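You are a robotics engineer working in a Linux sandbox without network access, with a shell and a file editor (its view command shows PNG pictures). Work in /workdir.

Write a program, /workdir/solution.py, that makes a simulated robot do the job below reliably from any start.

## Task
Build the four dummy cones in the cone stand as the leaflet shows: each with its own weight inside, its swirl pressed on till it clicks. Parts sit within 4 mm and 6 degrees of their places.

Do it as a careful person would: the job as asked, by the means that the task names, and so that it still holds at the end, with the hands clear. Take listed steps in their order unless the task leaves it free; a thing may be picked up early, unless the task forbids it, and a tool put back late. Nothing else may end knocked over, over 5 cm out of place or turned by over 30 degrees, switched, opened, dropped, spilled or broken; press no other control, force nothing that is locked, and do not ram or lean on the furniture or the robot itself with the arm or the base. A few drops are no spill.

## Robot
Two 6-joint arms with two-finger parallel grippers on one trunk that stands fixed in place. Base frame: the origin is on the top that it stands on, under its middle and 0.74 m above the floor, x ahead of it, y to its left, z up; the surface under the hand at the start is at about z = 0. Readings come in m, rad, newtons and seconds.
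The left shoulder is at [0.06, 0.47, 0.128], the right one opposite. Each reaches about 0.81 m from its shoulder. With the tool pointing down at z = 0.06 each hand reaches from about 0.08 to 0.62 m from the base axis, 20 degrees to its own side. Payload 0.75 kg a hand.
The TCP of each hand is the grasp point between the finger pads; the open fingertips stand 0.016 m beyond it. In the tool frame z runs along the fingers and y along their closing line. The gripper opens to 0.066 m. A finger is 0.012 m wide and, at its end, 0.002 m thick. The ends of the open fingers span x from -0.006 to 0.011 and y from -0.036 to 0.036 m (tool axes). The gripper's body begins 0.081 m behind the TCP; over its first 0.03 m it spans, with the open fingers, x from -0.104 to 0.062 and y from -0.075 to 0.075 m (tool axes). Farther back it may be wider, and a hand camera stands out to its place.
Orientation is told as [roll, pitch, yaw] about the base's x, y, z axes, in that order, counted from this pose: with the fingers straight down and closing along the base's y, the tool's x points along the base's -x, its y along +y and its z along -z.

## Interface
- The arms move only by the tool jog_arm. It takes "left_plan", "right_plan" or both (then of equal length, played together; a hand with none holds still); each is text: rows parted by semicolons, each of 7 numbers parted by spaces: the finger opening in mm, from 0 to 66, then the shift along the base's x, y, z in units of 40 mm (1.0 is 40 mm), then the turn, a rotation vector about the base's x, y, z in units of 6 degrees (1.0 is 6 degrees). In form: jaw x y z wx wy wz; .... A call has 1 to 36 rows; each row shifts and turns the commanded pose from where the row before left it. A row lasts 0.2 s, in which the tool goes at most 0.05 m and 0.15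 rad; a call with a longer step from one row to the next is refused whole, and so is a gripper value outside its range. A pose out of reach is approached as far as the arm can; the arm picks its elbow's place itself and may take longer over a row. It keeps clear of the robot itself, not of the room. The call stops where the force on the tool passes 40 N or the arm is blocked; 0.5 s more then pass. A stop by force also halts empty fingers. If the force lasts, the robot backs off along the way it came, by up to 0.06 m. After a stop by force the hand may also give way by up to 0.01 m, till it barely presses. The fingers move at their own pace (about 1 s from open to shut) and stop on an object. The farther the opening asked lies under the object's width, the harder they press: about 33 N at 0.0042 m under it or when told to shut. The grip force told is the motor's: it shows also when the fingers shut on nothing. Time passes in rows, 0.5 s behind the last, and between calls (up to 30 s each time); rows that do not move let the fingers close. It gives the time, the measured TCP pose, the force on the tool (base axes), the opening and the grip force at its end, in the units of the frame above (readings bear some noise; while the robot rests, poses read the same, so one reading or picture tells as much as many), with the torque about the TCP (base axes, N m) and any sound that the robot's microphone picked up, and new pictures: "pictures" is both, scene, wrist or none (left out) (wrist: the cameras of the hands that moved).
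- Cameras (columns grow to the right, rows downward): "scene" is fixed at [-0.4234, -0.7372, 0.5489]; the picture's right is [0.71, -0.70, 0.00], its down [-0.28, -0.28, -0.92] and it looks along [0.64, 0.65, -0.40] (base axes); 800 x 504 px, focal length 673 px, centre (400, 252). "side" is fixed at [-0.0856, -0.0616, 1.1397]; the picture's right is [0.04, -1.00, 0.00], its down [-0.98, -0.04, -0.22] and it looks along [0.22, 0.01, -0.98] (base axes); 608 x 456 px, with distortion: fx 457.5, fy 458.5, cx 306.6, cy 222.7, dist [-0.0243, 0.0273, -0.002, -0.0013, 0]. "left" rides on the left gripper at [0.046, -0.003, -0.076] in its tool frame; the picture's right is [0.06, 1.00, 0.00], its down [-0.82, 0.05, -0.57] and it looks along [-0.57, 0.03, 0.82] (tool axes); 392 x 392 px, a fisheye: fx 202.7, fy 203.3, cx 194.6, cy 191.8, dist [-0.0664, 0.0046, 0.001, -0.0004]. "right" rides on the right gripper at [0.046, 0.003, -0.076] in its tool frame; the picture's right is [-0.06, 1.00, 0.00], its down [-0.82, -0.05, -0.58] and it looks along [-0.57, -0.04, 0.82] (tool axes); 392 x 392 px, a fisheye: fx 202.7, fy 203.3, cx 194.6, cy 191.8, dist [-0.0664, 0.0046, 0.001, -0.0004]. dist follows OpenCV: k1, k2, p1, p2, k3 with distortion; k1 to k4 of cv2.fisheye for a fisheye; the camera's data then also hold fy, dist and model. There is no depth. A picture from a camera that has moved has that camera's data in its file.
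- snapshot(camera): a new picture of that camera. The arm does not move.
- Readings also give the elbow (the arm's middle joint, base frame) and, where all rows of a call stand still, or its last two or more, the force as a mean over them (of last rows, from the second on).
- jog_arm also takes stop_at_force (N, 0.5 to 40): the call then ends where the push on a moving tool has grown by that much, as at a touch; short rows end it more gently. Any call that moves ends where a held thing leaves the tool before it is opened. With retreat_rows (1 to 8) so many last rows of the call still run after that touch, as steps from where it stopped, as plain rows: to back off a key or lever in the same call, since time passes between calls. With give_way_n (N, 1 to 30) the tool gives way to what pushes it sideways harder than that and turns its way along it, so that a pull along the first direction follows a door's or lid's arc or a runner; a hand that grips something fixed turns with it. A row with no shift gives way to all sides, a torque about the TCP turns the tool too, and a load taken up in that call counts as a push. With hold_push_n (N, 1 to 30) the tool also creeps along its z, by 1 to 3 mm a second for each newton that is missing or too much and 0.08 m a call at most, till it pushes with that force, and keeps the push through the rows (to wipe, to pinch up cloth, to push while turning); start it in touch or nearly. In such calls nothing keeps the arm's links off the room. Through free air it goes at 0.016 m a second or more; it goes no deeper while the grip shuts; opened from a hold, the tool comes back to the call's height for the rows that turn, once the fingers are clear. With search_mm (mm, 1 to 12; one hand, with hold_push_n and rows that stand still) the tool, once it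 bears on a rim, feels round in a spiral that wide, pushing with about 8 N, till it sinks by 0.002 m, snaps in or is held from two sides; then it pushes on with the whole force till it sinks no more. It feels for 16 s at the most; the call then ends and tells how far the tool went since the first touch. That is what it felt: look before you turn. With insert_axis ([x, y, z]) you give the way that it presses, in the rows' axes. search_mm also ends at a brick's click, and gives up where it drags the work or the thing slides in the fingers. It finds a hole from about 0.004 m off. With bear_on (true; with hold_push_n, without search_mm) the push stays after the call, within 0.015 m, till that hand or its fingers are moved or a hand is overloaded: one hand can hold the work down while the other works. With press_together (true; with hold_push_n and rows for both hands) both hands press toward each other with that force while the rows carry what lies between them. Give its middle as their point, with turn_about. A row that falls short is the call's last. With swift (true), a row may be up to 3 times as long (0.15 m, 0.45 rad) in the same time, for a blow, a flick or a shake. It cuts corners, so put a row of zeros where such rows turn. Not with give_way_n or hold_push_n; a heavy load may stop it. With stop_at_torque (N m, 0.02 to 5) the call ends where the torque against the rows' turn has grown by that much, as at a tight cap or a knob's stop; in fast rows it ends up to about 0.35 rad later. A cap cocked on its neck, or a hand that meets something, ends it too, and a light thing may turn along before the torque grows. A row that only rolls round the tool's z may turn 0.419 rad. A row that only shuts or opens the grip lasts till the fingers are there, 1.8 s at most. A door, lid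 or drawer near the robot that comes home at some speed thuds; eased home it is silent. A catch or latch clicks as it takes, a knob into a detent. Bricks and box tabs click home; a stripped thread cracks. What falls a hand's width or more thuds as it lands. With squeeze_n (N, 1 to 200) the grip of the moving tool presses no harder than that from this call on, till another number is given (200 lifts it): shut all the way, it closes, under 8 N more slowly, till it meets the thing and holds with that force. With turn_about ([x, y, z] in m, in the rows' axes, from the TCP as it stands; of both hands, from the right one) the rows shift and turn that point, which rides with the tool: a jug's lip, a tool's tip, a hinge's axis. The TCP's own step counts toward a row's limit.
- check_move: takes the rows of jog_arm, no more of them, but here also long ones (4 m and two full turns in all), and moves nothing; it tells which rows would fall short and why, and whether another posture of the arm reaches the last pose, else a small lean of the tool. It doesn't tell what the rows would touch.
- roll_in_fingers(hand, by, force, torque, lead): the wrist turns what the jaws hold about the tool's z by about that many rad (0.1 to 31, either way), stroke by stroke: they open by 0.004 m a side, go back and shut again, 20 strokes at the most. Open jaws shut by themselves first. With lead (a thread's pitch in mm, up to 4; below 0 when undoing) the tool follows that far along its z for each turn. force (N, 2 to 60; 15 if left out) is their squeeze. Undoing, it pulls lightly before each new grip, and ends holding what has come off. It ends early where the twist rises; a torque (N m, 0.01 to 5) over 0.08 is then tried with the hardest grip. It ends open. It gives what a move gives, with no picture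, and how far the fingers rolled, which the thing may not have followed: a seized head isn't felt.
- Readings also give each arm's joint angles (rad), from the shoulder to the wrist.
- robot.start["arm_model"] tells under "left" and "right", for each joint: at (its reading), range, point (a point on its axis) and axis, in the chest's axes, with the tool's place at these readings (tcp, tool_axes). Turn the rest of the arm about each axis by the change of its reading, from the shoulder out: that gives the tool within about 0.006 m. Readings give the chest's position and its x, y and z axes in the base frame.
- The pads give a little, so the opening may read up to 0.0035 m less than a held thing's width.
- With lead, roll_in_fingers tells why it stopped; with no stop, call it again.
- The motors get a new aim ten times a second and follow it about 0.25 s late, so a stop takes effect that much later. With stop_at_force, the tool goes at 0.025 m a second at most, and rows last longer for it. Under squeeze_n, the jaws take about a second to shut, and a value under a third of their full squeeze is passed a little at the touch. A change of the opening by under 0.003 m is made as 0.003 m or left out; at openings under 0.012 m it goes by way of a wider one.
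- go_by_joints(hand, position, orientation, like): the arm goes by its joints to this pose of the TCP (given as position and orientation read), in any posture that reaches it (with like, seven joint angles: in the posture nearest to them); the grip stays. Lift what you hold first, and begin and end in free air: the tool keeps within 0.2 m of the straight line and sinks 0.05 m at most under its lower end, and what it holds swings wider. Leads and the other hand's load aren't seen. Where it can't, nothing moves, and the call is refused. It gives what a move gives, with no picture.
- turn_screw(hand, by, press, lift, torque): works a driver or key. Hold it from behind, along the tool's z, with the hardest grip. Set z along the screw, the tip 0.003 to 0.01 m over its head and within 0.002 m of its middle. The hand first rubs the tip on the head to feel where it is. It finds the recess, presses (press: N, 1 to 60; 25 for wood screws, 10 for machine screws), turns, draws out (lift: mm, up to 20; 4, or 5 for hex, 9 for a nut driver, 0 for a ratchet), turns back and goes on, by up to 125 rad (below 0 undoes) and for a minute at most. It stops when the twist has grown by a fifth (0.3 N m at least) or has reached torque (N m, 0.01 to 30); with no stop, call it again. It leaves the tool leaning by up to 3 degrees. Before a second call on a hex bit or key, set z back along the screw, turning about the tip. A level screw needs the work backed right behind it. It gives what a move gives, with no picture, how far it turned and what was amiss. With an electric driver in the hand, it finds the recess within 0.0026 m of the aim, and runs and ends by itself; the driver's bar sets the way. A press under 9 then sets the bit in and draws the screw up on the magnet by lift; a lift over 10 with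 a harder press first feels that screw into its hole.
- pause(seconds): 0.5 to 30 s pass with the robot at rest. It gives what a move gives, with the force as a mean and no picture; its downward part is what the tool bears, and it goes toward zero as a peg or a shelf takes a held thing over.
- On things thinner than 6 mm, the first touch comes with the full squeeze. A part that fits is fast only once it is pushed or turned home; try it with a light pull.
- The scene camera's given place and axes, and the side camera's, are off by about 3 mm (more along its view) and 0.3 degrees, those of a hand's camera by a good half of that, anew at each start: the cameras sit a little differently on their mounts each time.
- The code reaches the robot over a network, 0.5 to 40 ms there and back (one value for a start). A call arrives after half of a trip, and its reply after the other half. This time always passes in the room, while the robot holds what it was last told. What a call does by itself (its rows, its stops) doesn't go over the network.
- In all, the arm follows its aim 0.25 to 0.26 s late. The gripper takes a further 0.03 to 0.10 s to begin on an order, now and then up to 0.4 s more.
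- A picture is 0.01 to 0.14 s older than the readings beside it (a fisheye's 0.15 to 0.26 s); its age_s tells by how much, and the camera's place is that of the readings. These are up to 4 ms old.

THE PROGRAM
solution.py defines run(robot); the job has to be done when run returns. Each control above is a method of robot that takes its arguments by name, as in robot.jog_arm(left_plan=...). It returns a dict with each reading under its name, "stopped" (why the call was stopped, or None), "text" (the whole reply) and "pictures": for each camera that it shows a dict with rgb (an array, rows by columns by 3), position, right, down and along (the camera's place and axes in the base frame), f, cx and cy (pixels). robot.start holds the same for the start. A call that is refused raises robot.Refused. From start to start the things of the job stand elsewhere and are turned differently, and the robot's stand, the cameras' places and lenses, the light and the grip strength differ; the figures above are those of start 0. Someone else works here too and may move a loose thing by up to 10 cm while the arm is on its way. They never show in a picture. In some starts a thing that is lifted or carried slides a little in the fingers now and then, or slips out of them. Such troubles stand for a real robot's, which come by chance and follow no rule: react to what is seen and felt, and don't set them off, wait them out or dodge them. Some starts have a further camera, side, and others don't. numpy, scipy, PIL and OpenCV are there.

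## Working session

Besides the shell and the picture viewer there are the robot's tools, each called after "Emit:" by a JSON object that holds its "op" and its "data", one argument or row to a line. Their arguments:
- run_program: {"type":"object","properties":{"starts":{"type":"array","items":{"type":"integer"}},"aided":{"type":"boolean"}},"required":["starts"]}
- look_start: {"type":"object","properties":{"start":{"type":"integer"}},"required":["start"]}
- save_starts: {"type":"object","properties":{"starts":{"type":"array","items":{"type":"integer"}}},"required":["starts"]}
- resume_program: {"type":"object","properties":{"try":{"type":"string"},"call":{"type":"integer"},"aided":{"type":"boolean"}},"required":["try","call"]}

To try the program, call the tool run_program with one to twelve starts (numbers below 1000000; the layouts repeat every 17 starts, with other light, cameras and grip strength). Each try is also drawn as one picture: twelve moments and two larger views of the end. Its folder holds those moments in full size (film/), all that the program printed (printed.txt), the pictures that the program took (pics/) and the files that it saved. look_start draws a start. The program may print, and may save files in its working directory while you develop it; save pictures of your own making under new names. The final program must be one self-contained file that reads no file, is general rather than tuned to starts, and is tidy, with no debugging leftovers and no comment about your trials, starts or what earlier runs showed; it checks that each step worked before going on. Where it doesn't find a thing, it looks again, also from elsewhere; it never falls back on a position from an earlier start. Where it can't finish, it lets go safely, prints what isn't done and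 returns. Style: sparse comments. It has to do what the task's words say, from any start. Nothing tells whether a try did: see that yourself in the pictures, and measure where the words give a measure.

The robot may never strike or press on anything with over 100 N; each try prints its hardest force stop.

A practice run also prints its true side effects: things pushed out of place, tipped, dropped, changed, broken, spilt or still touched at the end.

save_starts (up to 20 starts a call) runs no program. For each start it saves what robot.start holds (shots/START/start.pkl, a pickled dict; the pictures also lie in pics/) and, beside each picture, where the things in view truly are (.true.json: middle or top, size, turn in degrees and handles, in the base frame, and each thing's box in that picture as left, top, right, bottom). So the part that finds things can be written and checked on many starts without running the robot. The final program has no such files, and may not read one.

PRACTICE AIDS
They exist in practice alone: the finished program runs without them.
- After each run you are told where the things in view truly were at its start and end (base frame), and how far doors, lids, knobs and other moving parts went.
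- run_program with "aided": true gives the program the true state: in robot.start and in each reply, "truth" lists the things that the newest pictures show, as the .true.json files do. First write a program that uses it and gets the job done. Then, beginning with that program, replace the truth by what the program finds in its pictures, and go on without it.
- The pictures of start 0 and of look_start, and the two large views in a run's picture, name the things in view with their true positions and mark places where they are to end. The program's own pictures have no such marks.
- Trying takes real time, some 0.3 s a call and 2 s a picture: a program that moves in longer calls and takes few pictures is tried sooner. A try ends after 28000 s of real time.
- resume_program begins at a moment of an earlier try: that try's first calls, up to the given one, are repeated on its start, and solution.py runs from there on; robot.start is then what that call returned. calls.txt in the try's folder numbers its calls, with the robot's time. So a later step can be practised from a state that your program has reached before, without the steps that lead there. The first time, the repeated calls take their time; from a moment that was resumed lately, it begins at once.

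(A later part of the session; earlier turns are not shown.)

Emit:
{"op": "run_program", "data": {
  "starts": [122,123,124,125,126,127,128,129,130,132,7131,81133]
}}

```text
start 122: the program ran to its end; ended at 431 s after 229 calls; force stops 0; side effects: none; picture: runs/026_start122/film.png
truly, at the start (base frame, m): dummy cone middle [0.211, 0.209, 0.038], turned 19.0 degrees; ballast weight middle [0.255, -0.13, 0.044], turned -90.0 degrees; dummy cone middle [0.469, -0.083, 0.038], turned 156.0 degrees; ballast weight middle [0.255, -0.01, 0.044], turned -90.0 degrees; dummy cone middle [0.348, 0.107, 0.038], turned 143.0 degrees; ballast weight middle [0.255, -0.19, 0.044], turned -90.0 degrees; dummy cone middle [0.397, 0.204, 0.038], turned -169.0 degrees; ballast weight middle [0.255, -0.07, 0.044], turned -90.0 degrees; dummy swirl middle [0.374, -0.498, 0.035], turned 35.0 degrees; dummy swirl middle [0.305, -0.33, 0.035], turned 137.0 degrees; dummy swirl middle [0.257, -0.491, 0.035], turned 28.0 degrees; dummy swirl middle [0.517, -0.356, 0.035], turned -90.0 degrees; leaflet middle [0.645, -0.017, 0.133], turned -94.0 degrees
truly, at the end (base frame, m): dummy cone middle [0.39, 0.02, 0.043], turned 15.0 degrees; ballast weight middle [0.39, 0.019, 0.049], turned -90.0 degrees; dummy cone middle [0.39, -0.06, 0.043], turned 157.0 degrees; ballast weight middle [0.39, -0.06, 0.049], turned -104.0 degrees; dummy cone middle [0.39, -0.14, 0.043], turned 113.0 degrees; ballast weight middle [0.39, -0.139, 0.049], turned -104.0 degrees; dummy cone middle [0.39, -0.22, 0.043], turned 136.0 degrees; ballast weight middle [0.389, -0.221, 0.049], turned -118.0 degrees; dummy swirl middle [0.39, 0.02, 0.108], turned 94.0 degrees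; dummy swirl middle [0.39, -0.06, 0.108], turned 152.0 degrees; dummy swirl middle [0.39, -0.14, 0.108], turned 72.0 degrees; dummy swirl middle [0.39, -0.22, 0.108], turned -75.0 degrees
All four cones are built.

start 123: the program ran to its end; ended at 462 s after 229 calls; force stops 0; side effects: none; picture: runs/026_start123/film.png
truly, at the start (base frame, m): dummy cone middle [0.342, 0.272, 0.038], turned -141.0 degrees; ballast weight middle [0.205, 0.02, 0.044], turned -90.0 degrees; dummy cone middle [0.25, 0.397, 0.038], turned 72.0 degrees; ballast weight middle [0.205, 0.14, 0.044], turned -90.0 degrees; dummy cone middle [0.337, 0.423, 0.038], turned 113.0 degrees; ballast weight middle [0.205, -0.04, 0.044], turned -90.0 degrees; dummy cone middle [0.123, 0.18, 0.038], turned -23.0 degrees; ballast weight middle [0.205, 0.08, 0.044], turned -90.0 degrees; dummy swirl middle [0.434, -0.152, 0.035], turned 179.0 degrees; dummy swirl middle [0.346, -0.239, 0.035], turned -133.0 degrees; dummy swirl middle [0.44, 0.112, 0.035], turned 75.0 degrees; dummy swirl middle [0.342, -0.363, 0.035], turned 31.0 degrees; leaflet middle [0.591, 0.071, 0.133], turned -88.0 degrees
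truly, at the end (base frame, m): dummy cone middle [0.34, 0.09, 0.043], turned -164.0 degrees; ballast weight middle [0.34, 0.169, 0.049], turned -60.0 degrees; dummy cone middle [0.339, 0.01, 0.043], turned 25.0 degrees; ballast weight middle [0.339, 0.09, 0.049], turned -90.0 degrees; dummy cone middle [0.34, 0.169, 0.043], turned 78.0 degrees; ballast weight middle [0.339, 0.009, 0.049], turned -76.0 degrees; dummy cone middle [0.34, -0.07, 0.043], turned -9.0 degrees; ballast weight middle [0.339, -0.07, 0.049], turned -106.0 degrees; dummy swirl middle [0.34, 0.169, 0.108], turned -77.0 degrees; dummy swirl middle [0.34, 0.09, 0.108], turned -71.0 degrees; dummy swirl middle [0.339, 0.01, 0.108], turned 44.0 degrees; dummy swirl middle [0.34, -0.07, 0.108], turned 75.0 degrees
All four cones are built.

start 124: the program ran to its end; ended at 463 s after 228 calls; force stops 0; side effects: none; picture: runs/026_start124/film.png
truly, at the start (base frame, m): dummy cone middle [0.088, 0.073, 0.038], turned -46.0 degrees; ballast weight middle [0.205, -0.03, 0.044], turned -90.0 degrees; dummy cone middle [0.165, 0.204, 0.038], turned -77.0 degrees; ballast weight middle [0.205, 0.09, 0.044], turned -90.0 degrees; dummy cone middle [0.421, 0.297, 0.038], turned -147.0 degrees; ballast weight middle [0.205, -0.09, 0.044], turned -90.0 degrees; dummy cone middle [0.014, 0.208, 0.038], turned 134.0 degrees; ballast weight middle [0.205, 0.03, 0.044], turned -90.0 degrees; dummy swirl middle [0.417, -0.12, 0.035], turned 4.0 degrees; dummy swirl middle [0.303, -0.261, 0.035], turned -148.0 degrees; dummy swirl middle [0.195, -0.272, 0.035], turned -173.0 degrees; dummy swirl middle [0.079, -0.115, 0.035], turned 100.0 degrees; leaflet middle [0.582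, 0.028, 0.133], turned -92.0 degrees
truly, at the end (base frame, m): dummy cone middle [0.34, -0.039, 0.043], turned -59.0 degrees; ballast weight middle [0.34, 0.119, 0.049], turned -60.0 degrees; dummy cone middle [0.34, 0.119, 0.043], turned -49.0 degrees; ballast weight middle [0.34, 0.04, 0.049], turned -76.0 degrees; dummy cone middle [0.34, 0.04, 0.043], turned -176.0 degrees; ballast weight middle [0.339, -0.039, 0.049], turned -105.0 degrees; dummy cone middle [0.339, -0.12, 0.043], turned 177.0 degrees; ballast weight middle [0.339, -0.12, 0.049], turned -121.0 degrees; dummy swirl middle [0.34, 0.119, 0.108], turned 108.0 degrees; dummy swirl middle [0.34, 0.04, 0.108], turned -133.0 degrees; dummy swirl middle [0.34, -0.039, 0.108], turned -174.0 degrees; dummy swirl middle [0.339, -0.12, 0.108], turned 70.0 degrees
All four cones are built.

start 125: the program ran to its end; ended at 435 s after 221 calls; force stops 0; side effects: none; picture: runs/026_start125/film.png
truly, at the start (base frame, m): dummy cone middle [0.371, 0.211, 0.038], turned 102.0 degrees; ballast weight middle [0.155, -0.03, 0.044], turned -90.0 degrees; dummy cone middle [0.202, 0.404, 0.038], turned -49.0 degrees; ballast weight middle [0.155, 0.09, 0.044], turned -90.0 degrees; dummy cone middle [0.034, 0.11, 0.038], turned 133.0 degrees; ballast weight middle [0.155, -0.09, 0.044], turned -90.0 degrees; dummy cone middle [0.196, 0.279, 0.038], turned 93.0 degrees; ballast weight middle [0.155, 0.03, 0.044], turned -90.0 degrees; dummy swirl middle [0.257, -0.382, 0.035], turned 109.0 degrees; dummy swirl middle [0.118, -0.189, 0.035], turned -140.0 degrees; dummy swirl middle [0.343, -0.308, 0.035], turned -158.0 degrees; dummy swirl middle [0.464, -0.19, 0.035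], turned -83.0 degrees; leaflet middle [0.562, 0.074, 0.133], turned -91.0 degrees
truly, at the end (base frame, m): dummy cone middle [0.289, -0.12, 0.043], turned 76.0 degrees; ballast weight middle [0.289, 0.12, 0.049], turned -73.0 degrees; dummy cone middle [0.289, 0.12, 0.043], turned -78.0 degrees; ballast weight middle [0.289, 0.041, 0.049], turned -74.0 degrees; dummy cone middle [0.29, -0.04, 0.043], turned 161.0 degrees; ballast weight middle [0.29, -0.04, 0.049], turned -105.0 degrees; dummy cone middle [0.289, 0.04, 0.043], turned 96.0 degrees; ballast weight middle [0.289, -0.121, 0.049], turned -107.0 degrees; dummy swirl middle [0.289, 0.12, 0.108], turned -160.0 degrees; dummy swirl middle [0.289, 0.04, 0.108], turned -154.0 degrees; dummy swirl middle [0.29, -0.04, 0.108], turned -128.0 degrees; dummy swirl middle [0.289, -0.12, 0.108], turned -98.0 degrees
All four cones are built.

start 126: the program ran to its end; ended at 506 s after 247 calls; force stops 0; side effects: none; picture: runs/026_start126/film.png
truly, at the start (base frame, m): dummy cone middle [0.133, 0.024, 0.038], turned -149.0 degrees; ballast weight middle [0.255, -0.03, 0.044], turned -90.0 degrees; dummy cone middle [0.564, 0.222, 0.038], turned 30.0 degrees; ballast weight middle [0.255, 0.09, 0.044], turned -90.0 degrees; dummy cone middle [0.221, 0.403, 0.038], turned -33.0 degrees; ballast weight middle [0.255, -0.09, 0.044], turned -90.0 degrees; dummy cone middle [0.365, 0.274, 0.038], turned -9.0 degrees; ballast weight middle [0.255, 0.03, 0.044], turned -90.0 degrees; dummy swirl middle [0.465, -0.399, 0.035], turned 162.0 degrees; dummy swirl middle [0.38, -0.391, 0.035], turned -107.0 degrees; dummy swirl middle [0.069, -0.155, 0.035], turned -69.0 degrees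; dummy swirl middle [0.239, -0.41, 0.035], turned 125.0 degrees; leaflet middle [0.573, -0.049, 0.133], turned -93.0 degrees
truly, at the end (base frame, m): dummy cone middle [0.39, -0.041, 0.043], turned -179.0 degrees; ballast weight middle [0.389, 0.12, 0.049], turned -60.0 degrees; dummy cone middle [0.39, -0.12, 0.043], turned 13.0 degrees; ballast weight middle [0.39, 0.039, 0.049], turned -76.0 degrees; dummy cone middle [0.389, 0.12, 0.043], turned -61.0 degrees; ballast weight middle [0.39, -0.04, 0.049], turned -90.0 degrees; dummy cone middle [0.39, 0.04, 0.043], turned -24.0 degrees; ballast weight middle [0.39, -0.12, 0.049], turned -122.0 degrees; dummy swirl middle [0.389, 0.12, 0.108], turned -108.0 degrees; dummy swirl middle [0.39, 0.04, 0.108], turned -77.0 degrees; dummy swirl middle [0.39, -0.041, 0.108], turned -114.0 degrees; dummy swirl middle [0.39, -0.12, 0.108], turned 155.0 degrees
All four cones are built.

start 127: the program ran to its end; ended at 457 s after 231 calls; force stops 0; side effects: none; picture: runs/026_start127/film.png
truly, at the start (base frame, m): dummy cone middle [0.115, 0.324, 0.038], turned 164.0 degrees; ballast weight middle [0.255, 0.02, 0.044], turned -90.0 degrees; dummy cone middle [0.198, 0.301, 0.038], turned -84.0 degrees; ballast weight middle [0.255, 0.14, 0.044], turned -90.0 degrees; dummy cone middle [0.142, 0.154, 0.038], turned -6.0 degrees; ballast weight middle [0.255, -0.04, 0.044], turned -90.0 degrees; dummy cone middle [0.287, 0.315, 0.038], turned 123.0 degrees; ballast weight middle [0.255, 0.08, 0.044], turned -90.0 degrees; dummy swirl middle [0.517, -0.223, 0.035], turned 158.0 degrees; dummy swirl middle [0.128, -0.179, 0.035], turned 108.0 degrees; dummy swirl middle [0.464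, 0.105, 0.035], turned 180.0 degrees; dummy swirl middle [0.353, -0.192, 0.035], turned -87.0 degrees; leaflet middle [0.623, 0.138, 0.133], turned -85.0 degrees
truly, at the end (base frame, m): dummy cone middle [0.389, 0.17, 0.043], turned 179.0 degrees; ballast weight middle [0.389, 0.17, 0.049], turned -74.0 degrees; dummy cone middle [0.39, -0.07, 0.043], turned -101.0 degrees; ballast weight middle [0.39, 0.09, 0.049], turned -75.0 degrees; dummy cone middle [0.39, 0.01, 0.043], turned 11.0 degrees; ballast weight middle [0.39, 0.01, 0.049], turned -74.0 degrees; dummy cone middle [0.39, 0.091, 0.043], turned 110.0 degrees; ballast weight middle [0.39, -0.07, 0.049], turned -122.0 degrees; dummy swirl middle [0.389, 0.17, 0.108], turned -127.0 degrees; dummy swirl middle [0.39, 0.091, 0.108], turned 153.0 degrees; dummy swirl middle [0.39, 0.01, 0.108], turned -91.0 degrees; dummy swirl middle [0.39, -0.07, 0.108], turned -87.0 degrees
All four cones are built.

start 128: the program ran to its end; ended at 521 s after 248 calls; force stops 0; side effects: none; picture: runs/026_start128/film.png
truly, at the start (base frame, m): dummy cone middle [0.487, 0.226, 0.038], turned 21.0 degrees; ballast weight middle [0.255, -0.08, 0.044], turned -90.0 degrees; dummy cone middle [0.286, 0.416, 0.038], turned -11.0 degrees; ballast weight middle [0.255, 0.04, 0.044], turned -90.0 degrees; dummy cone middle [0.413, 0.383, 0.038], turned -2.0 degrees; ballast weight middle [0.255, -0.14, 0.044], turned -90.0 degrees; dummy cone middle [0.242, 0.18, 0.038], turned 141.0 degrees; ballast weight middle [0.255, -0.02, 0.044], turned -90.0 degrees; dummy swirl middle [0.079, -0.182, 0.035], turned -115.0 degrees; dummy swirl middle [0.255, -0.35, 0.035], turned 123.0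 degrees; dummy swirl middle [0.477, -0.104, 0.035], turned -62.0 degrees; dummy swirl middle [0.387, -0.303, 0.035], turned 2.0 degrees; leaflet middle [0.645, -0.069, 0.133], turned -89.0 degrees
truly, at the end (base frame, m): dummy cone middle [0.39, -0.01, 0.043], turned -43.0 degrees; ballast weight middle [0.389, 0.069, 0.049], turned -59.0 degrees; dummy cone middle [0.389, 0.07, 0.043], turned -39.0 degrees; ballast weight middle [0.39, -0.01, 0.049], turned -107.0 degrees; dummy cone middle [0.39, -0.09, 0.043], turned -89.0 degrees; ballast weight middle [0.39, -0.09, 0.049], turned -105.0 degrees; dummy cone middle [0.389, -0.17, 0.043], turned 93.0 degrees; ballast weight middle [0.39, -0.17, 0.049], turned -105.0 degrees; dummy swirl middle [0.389, 0.07, 0.108], turned -70.0 degrees; dummy swirl middle [0.39, -0.01, 0.108], turned 152.0 degrees; dummy swirl middle [0.39, -0.09, 0.108], turned -47.0 degrees; dummy swirl middle [0.389, -0.17, 0.108], turned 16.0 degrees
All four cones are built.

start 129: the program ran to its end; ended at 481 s after 241 calls; force stops 0; side effects: none; picture: runs/026_start129/film.png
truly, at the start (base frame, m): dummy cone middle [0.302, 0.202, 0.038], turned 20.0 degrees; ballast weight middle [0.255, -0.03, 0.044], turned -90.0 degrees; dummy cone middle [0.487, 0.088, 0.038], turned -91.0 degrees; ballast weight middle [0.255, 0.09, 0.044], turned -90.0 degrees; dummy cone middle [0.536, 0.365, 0.038], turned 129.0 degrees; ballast weight middle [0.255, -0.09, 0.044], turned -90.0 degrees; dummy cone middle [0.38, 0.288, 0.038], turned 105.0 degrees; ballast weight middle [0.255, 0.03, 0.044], turned -90.0 degrees; dummy swirl middle [0.101, -0.055, 0.035], turned 45.0 degrees; dummy swirl middle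 [0.353, -0.405, 0.035], turned -73.0 degrees; dummy swirl middle [0.568, -0.377, 0.035], turned -163.0 degrees; dummy swirl middle [0.274, -0.256, 0.035], turned -166.0 degrees; leaflet middle [0.649, 0.07, 0.133], turned -92.0 degrees
truly, at the end (base frame, m): dummy cone middle [0.389, 0.12, 0.043], turned 21.0 degrees; ballast weight middle [0.389, 0.12, 0.049], turned -60.0 degrees; dummy cone middle [0.39, -0.12, 0.043], turned -107.0 degrees; ballast weight middle [0.391, 0.04, 0.049], turned -92.0 degrees; dummy cone middle [0.39, 0.04, 0.043], turned 100.0 degrees; ballast weight middle [0.389, -0.04, 0.049], turned -89.0 degrees; dummy cone middle [0.389, -0.04, 0.043], turned 45.0 degrees; ballast weight middle [0.389, -0.12, 0.049], turned -125.0 degrees; dummy swirl middle [0.389, 0.12, 0.108], turned 74.0 degrees; dummy swirl middle [0.39, 0.04, 0.108], turned 3.0 degrees; dummy swirl middle [0.389, -0.04, 0.108], turned -118.0 degrees; dummy swirl middle [0.39, -0.12, 0.108], turned -165.0 degrees
All four cones are built.

start 130: the program ran to its end; ended at 438 s after 210 calls; force stops 0; side effects: none; picture: runs/026_start130/film.png
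truly, at the start (base frame, m): dummy cone middle [0.155, 0.152, 0.038], turned 34.0 degrees; ballast weight middle [0.105, -0.03, 0.044], turned -90.0 degrees; dummy cone middle [-0.019, 0.106, 0.038], turned -112.0 degrees; ballast weight middle [0.105, 0.09, 0.044], turned -90.0 degrees; dummy cone middle [0.374, 0.254, 0.038], turned 29.0 degrees; ballast weight middle [0.105, -0.09, 0.044], turned -90.0 degrees; dummy cone middle [0.323, 0.001, 0.038], turned -37.0 degrees; ballast weight middle [0.105, 0.03, 0.044], turned -90.0 degrees; dummy swirl middle [0.044, -0.181, 0.035], turned -31.0 degrees; dummy swirl middle [0.174, -0.345, 0.035], turned -133.0 degrees; dummy swirl middle [0.299, -0.248, 0.035], turned 138.0 degrees; dummy swirl middle [0.135, -0.161, 0.035], turned 4.0 degrees; leaflet middle [0.498, -0.082, 0.133], turned -86.0 degrees
truly, at the end (base frame, m): dummy cone middle [0.24, 0.04, 0.043], turned 48.0 degrees; ballast weight middle [0.24, 0.12, 0.049], turned -61.0 degrees; dummy cone middle [0.24, 0.12, 0.043], turned -129.0 degrees; ballast weight middle [0.24, 0.04, 0.049], turned -59.0 degrees; dummy cone middle [0.241, -0.12, 0.043], turned -16.0 degrees; ballast weight middle [0.24, -0.041, 0.049], turned -105.0 degrees; dummy cone middle [0.239, -0.04, 0.043], turned -38.0 degrees; ballast weight middle [0.241, -0.121, 0.049], turned -115.0 degrees; dummy swirl middle [0.24, 0.12, 0.108], turned -75.0 degrees; dummy swirl middle [0.24, 0.04, 0.108], turned -103.0 degrees; dummy swirl middle [0.239, -0.04, 0.108], turned 156.0 degrees; dummy swirl middle [0.241, -0.12, 0.108], turned 65.0 degrees
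All four cones are built.

start 132: the program ran to its end; ended at 485 s after 250 calls; force stops 0; side effects: none; picture: runs/026_start132/film.png
truly, at the start (base frame, m): dummy cone middle [0.245, 0.175, 0.038], turned -119.0 degrees; ballast weight middle [0.205, -0.08, 0.044], turned -90.0 degrees; dummy cone middle [0.265, 0.005, 0.038], turned 58.0 degrees; ballast weight middle [0.205, 0.04, 0.044], turned -90.0 degrees; dummy cone middle [0.216, 0.314, 0.038], turned -87.0 degrees; ballast weight middle [0.205, -0.14, 0.044], turned -90.0 degrees; dummy cone middle [0.408, -0.081, 0.038], turned 109.0 degrees; ballast weight middle [0.205, -0.02, 0.044], turned -90.0 degrees; dummy swirl middle [0.103, -0.27, 0.035], turned 85.0 degrees; dummy swirl middle [0.223, -0.287, 0.035], turned -133.0 degrees; dummy swirl middle [0.501, -0.247, 0.035], turned 17.0 degrees; dummy swirl middle [0.423, -0.369, 0.035], turned -143.0 degrees; leaflet middle [0.596, 0.024, 0.133], turned -94.0 degrees
truly, at the end (base frame, m): dummy cone middle [0.34, -0.17, 0.043], turned -179.0 degrees; ballast weight middle [0.339, 0.07, 0.049], turned -76.0 degrees; dummy cone middle [0.34, -0.009, 0.043], turned 86.0 degrees; ballast weight middle [0.34, -0.009, 0.049], turned -106.0 degrees; dummy cone middle [0.339, 0.07, 0.043], turned -102.0 degrees; ballast weight middle [0.34, -0.09, 0.049], turned -89.0 degrees; dummy cone middle [0.34, -0.089, 0.043], turned 126.0 degrees; ballast weight middle [0.34, -0.169, 0.049], turned -121.0 degrees; dummy swirl middle [0.339, 0.07, 0.108], turned 70.0 degrees; dummy swirl middle [0.34, -0.009, 0.108], turned -117.0 degrees; dummy swirl middle [0.34, -0.089, 0.108], turned -14.0 degrees; dummy swirl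 middle [0.34, -0.17, 0.108], turned -113.0 degrees
All four cones are built.

start 7131: the program ran to its end; ended at 449 s after 226 calls; force stops 0; side effects: none; picture: runs/026_start7131/film.png
truly, at the start (base frame, m): dummy cone middle [0.115, 0.324, 0.038], turned 164.0 degrees; ballast weight middle [0.255, 0.02, 0.044], turned -90.0 degrees; dummy cone middle [0.198, 0.301, 0.038], turned -84.0 degrees; ballast weight middle [0.255, 0.14, 0.044], turned -90.0 degrees; dummy cone middle [0.142, 0.154, 0.038], turned -6.0 degrees; ballast weight middle [0.255, -0.04, 0.044], turned -90.0 degrees; dummy cone middle [0.287, 0.315, 0.038], turned 123.0 degrees; ballast weight middle [0.255, 0.08, 0.044], turned -90.0 degrees; dummy swirl middle [0.517, -0.223, 0.035], turned 158.0 degrees; dummy swirl middle [0.128, -0.179, 0.035], turned 108.0 degrees; dummy swirl middle [0.464, 0.105, 0.035], turned 180.0 degrees; dummy swirl middle [0.353, -0.192, 0.035], turned -87.0 degrees
truly, at the end (base frame, m): dummy cone middle [0.39, 0.17, 0.043], turned 179.0 degrees; ballast weight middle [0.39, 0.169, 0.049], turned -76.0 degrees; dummy cone middle [0.39, -0.07, 0.043], turned -97.0 degrees; ballast weight middle [0.389, 0.09, 0.049], turned -76.0 degrees; dummy cone middle [0.389, 0.01, 0.043], turned 9.0 degrees; ballast weight middle [0.389, 0.01, 0.049], turned -74.0 degrees; dummy cone middle [0.389, 0.09, 0.043], turned 108.0 degrees; ballast weight middle [0.39, -0.071, 0.049], turned -121.0 degrees; dummy swirl middle [0.39, 0.17, 0.108], turned -127.0 degrees; dummy swirl middle [0.389, 0.09, 0.108], turned 153.0 degrees; dummy swirl middle [0.389, 0.01, 0.108], turned -90.0 degrees; dummy swirl middle [0.39, -0.07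, 0.108], turned -87.0 degrees
All four cones are built.

start 81133: the program ran to its end; ended at 569 s after 291 calls; force stops 0; side effects: none; picture: runs/026_start81133/film.png
truly, at the start (base frame, m): dummy cone middle [0.487, 0.226, 0.038], turned 21.0 degrees; ballast weight middle [0.255, -0.08, 0.044], turned -90.0 degrees; dummy cone middle [0.286, 0.416, 0.038], turned -11.0 degrees; ballast weight middle [0.255, 0.04, 0.044], turned -90.0 degrees; dummy cone middle [0.413, 0.383, 0.038], turned -2.0 degrees; ballast weight middle [0.255, -0.14, 0.044], turned -90.0 degrees; dummy cone middle [0.242, 0.18, 0.038], turned 141.0 degrees; ballast weight middle [0.255, -0.02, 0.044], turned -90.0 degrees; dummy swirl middle [0.079, -0.182, 0.035], turned -115.0 degrees; dummy swirl middle [0.255, -0.35, 0.035], turned 123.0 degrees; dummy swirl middle [0.477, -0.104, 0.035], turned -62.0 degrees; dummy swirl middle [0.387, -0.303, 0.035], turned 2.0 degrees; leaflet middle [0.645, -0.069, 0.133], turned -89.0 degrees
truly, at the end (base frame, m): dummy cone middle [0.39, -0.01, 0.043], turned -42.0 degrees; ballast weight middle [0.39, 0.07, 0.049], turned -61.0 degrees; dummy cone middle [0.39, -0.09, 0.043], turned -100.0 degrees; ballast weight middle [0.39, -0.01, 0.049], turned -106.0 degrees; dummy cone middle [0.39, 0.07, 0.043], turned -29.0 degrees; ballast weight middle [0.391, -0.09, 0.049], turned -103.0 degrees; dummy cone middle [0.39, -0.17, 0.043], turned 96.0 degrees; ballast weight middle [0.39, -0.17, 0.049], turned -104.0 degrees; dummy swirl middle [0.39, 0.07, 0.108], turned -71.0 degrees; dummy swirl middle [0.39, -0.01, 0.108], turned 152.0 degrees; dummy swirl middle [0.39, -0.09, 0.108], turned -46.0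 degrees; dummy swirl middle [0.39, -0.17, 0.108], turned 17.0 degrees
All four cones are built.
```

```bash
cd /workdir && cp solution.py final_026.py && ls runs/026_start81133 && head -c 1500 runs/026_start81133/calls.txt; echo; for d in runs/026_*; do echo $d $(grep -ci "thud" $d/calls.txt) $(grep -ci "click\|snap" $d/calls.txt) $(grep -ci "left the\|slip" $d/calls.txt) $(cat $d/printed.txt | head -3); done
```

```text
calls.txt
film
film.png
pics
printed.txt
solution.py
1 4.8 s jog_arm
2 7.5 s jog_arm
3 9.4 s jog_arm
4 13.0 s jog_arm
5 16.8 s jog_arm
6 23.0 s jog_arm
7 27.4 s jog_arm
8 29.6 s jog_arm
9 33.2 s jog_arm
10 37.0 s jog_arm
11 40.8 s jog_arm
12 48.6 s jog_arm
13 48.6 s snapshot
14 49.1 s snapshot
15 59.5 s jog_arm
16 60.3 s jog_arm
17 63.2 s jog_arm
18 65.0 s jog_arm
19 66.4 s jog_arm
20 72.0 s jog_arm
21 73.4 s jog_arm
22 74.2 s jog_arm
23 75.3 s jog_arm
24 76.5 s jog_arm
25 78.2 s jog_arm
26 87.0 s jog_arm
27 93.2 s jog_arm
28 94.0 s jog_arm
29 94.7 s jog_arm
30 96.9 s jog_arm
31 98.5 s jog_arm
32 99.9 s jog_arm
33 103.7 s jog_arm
34 105.1 s jog_arm
35 106.0 s jog_arm
36 106.9 s jog_arm
37 107.6 s jog_arm
38 108.4 s jog_arm
39 109.1 s jog_arm
40 109.9 s jog_arm
41 110.6 s jog_arm
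42 112.0 s jog_arm
43 113.7 s jog_arm
44 115.4 s jog_arm
45 116.6 s jog_arm
46 118.7 s jog_arm
47 126.4 s jog_arm
48 129.1 s jog_arm
49 129.9 s jog_arm
50 130.7 s jog_arm
51 132.8 s jog_arm
52 134.4 s jog_arm
53 135.8 s jog_arm
54 141.4 s jog_arm
55 142.8 s jog_arm
56 143.7 s jog_arm
57 144.7 s jog_arm
58 145.4 s jog_arm
59 146.5 s jog_arm
60 148.3 s jog_arm
61 150.8 s jog_arm
62 151.9 s jog_arm
63 154.0 s jog_arm
64 154.8 s jog_arm
65 155.7 s jog_arm
66 157.4 s jog_arm
67 158.8 s jog_arm
68 162.4 s jog_arm
69 163.8 s jog_arm
70 164.6 s jog_arm
71 165.4 s jog_arm
72 166.1 s jog_arm
73 166.8 s jog_arm
74 167.6 s jog_arm
75 168.3 s jog_arm
76 169.1 s jog_arm
77 170.7 s jog_arm
78 172.6 s jog_arm
79 173.8 s jog_arm
80 175.9 s jog_arm
81 180.8 s jog_arm
82 
runs/026_start122 0 2 0 All four cones are built.
runs/026_start123 0 2 0 All four cones are built.
runs/026_start124 0 2 0 All four cones are built.
runs/026_start125 0 4 0 All four cones are built.
runs/026_start126 0 2 0 All four cones are built.
runs/026_start127 0 2 0 All four cones are built.
runs/026_start128 0 2 0 All four cones are built.
runs/026_start129 0 2 0 All four cones are built.
runs/026_start130 0 2 0 All four cones are built.
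runs/026_start132 0 2 0 All four cones are built.
runs/026_start7131 0 2 0 All four cones are built.
runs/026_start81133 0 2 0 All four cones are built.
```

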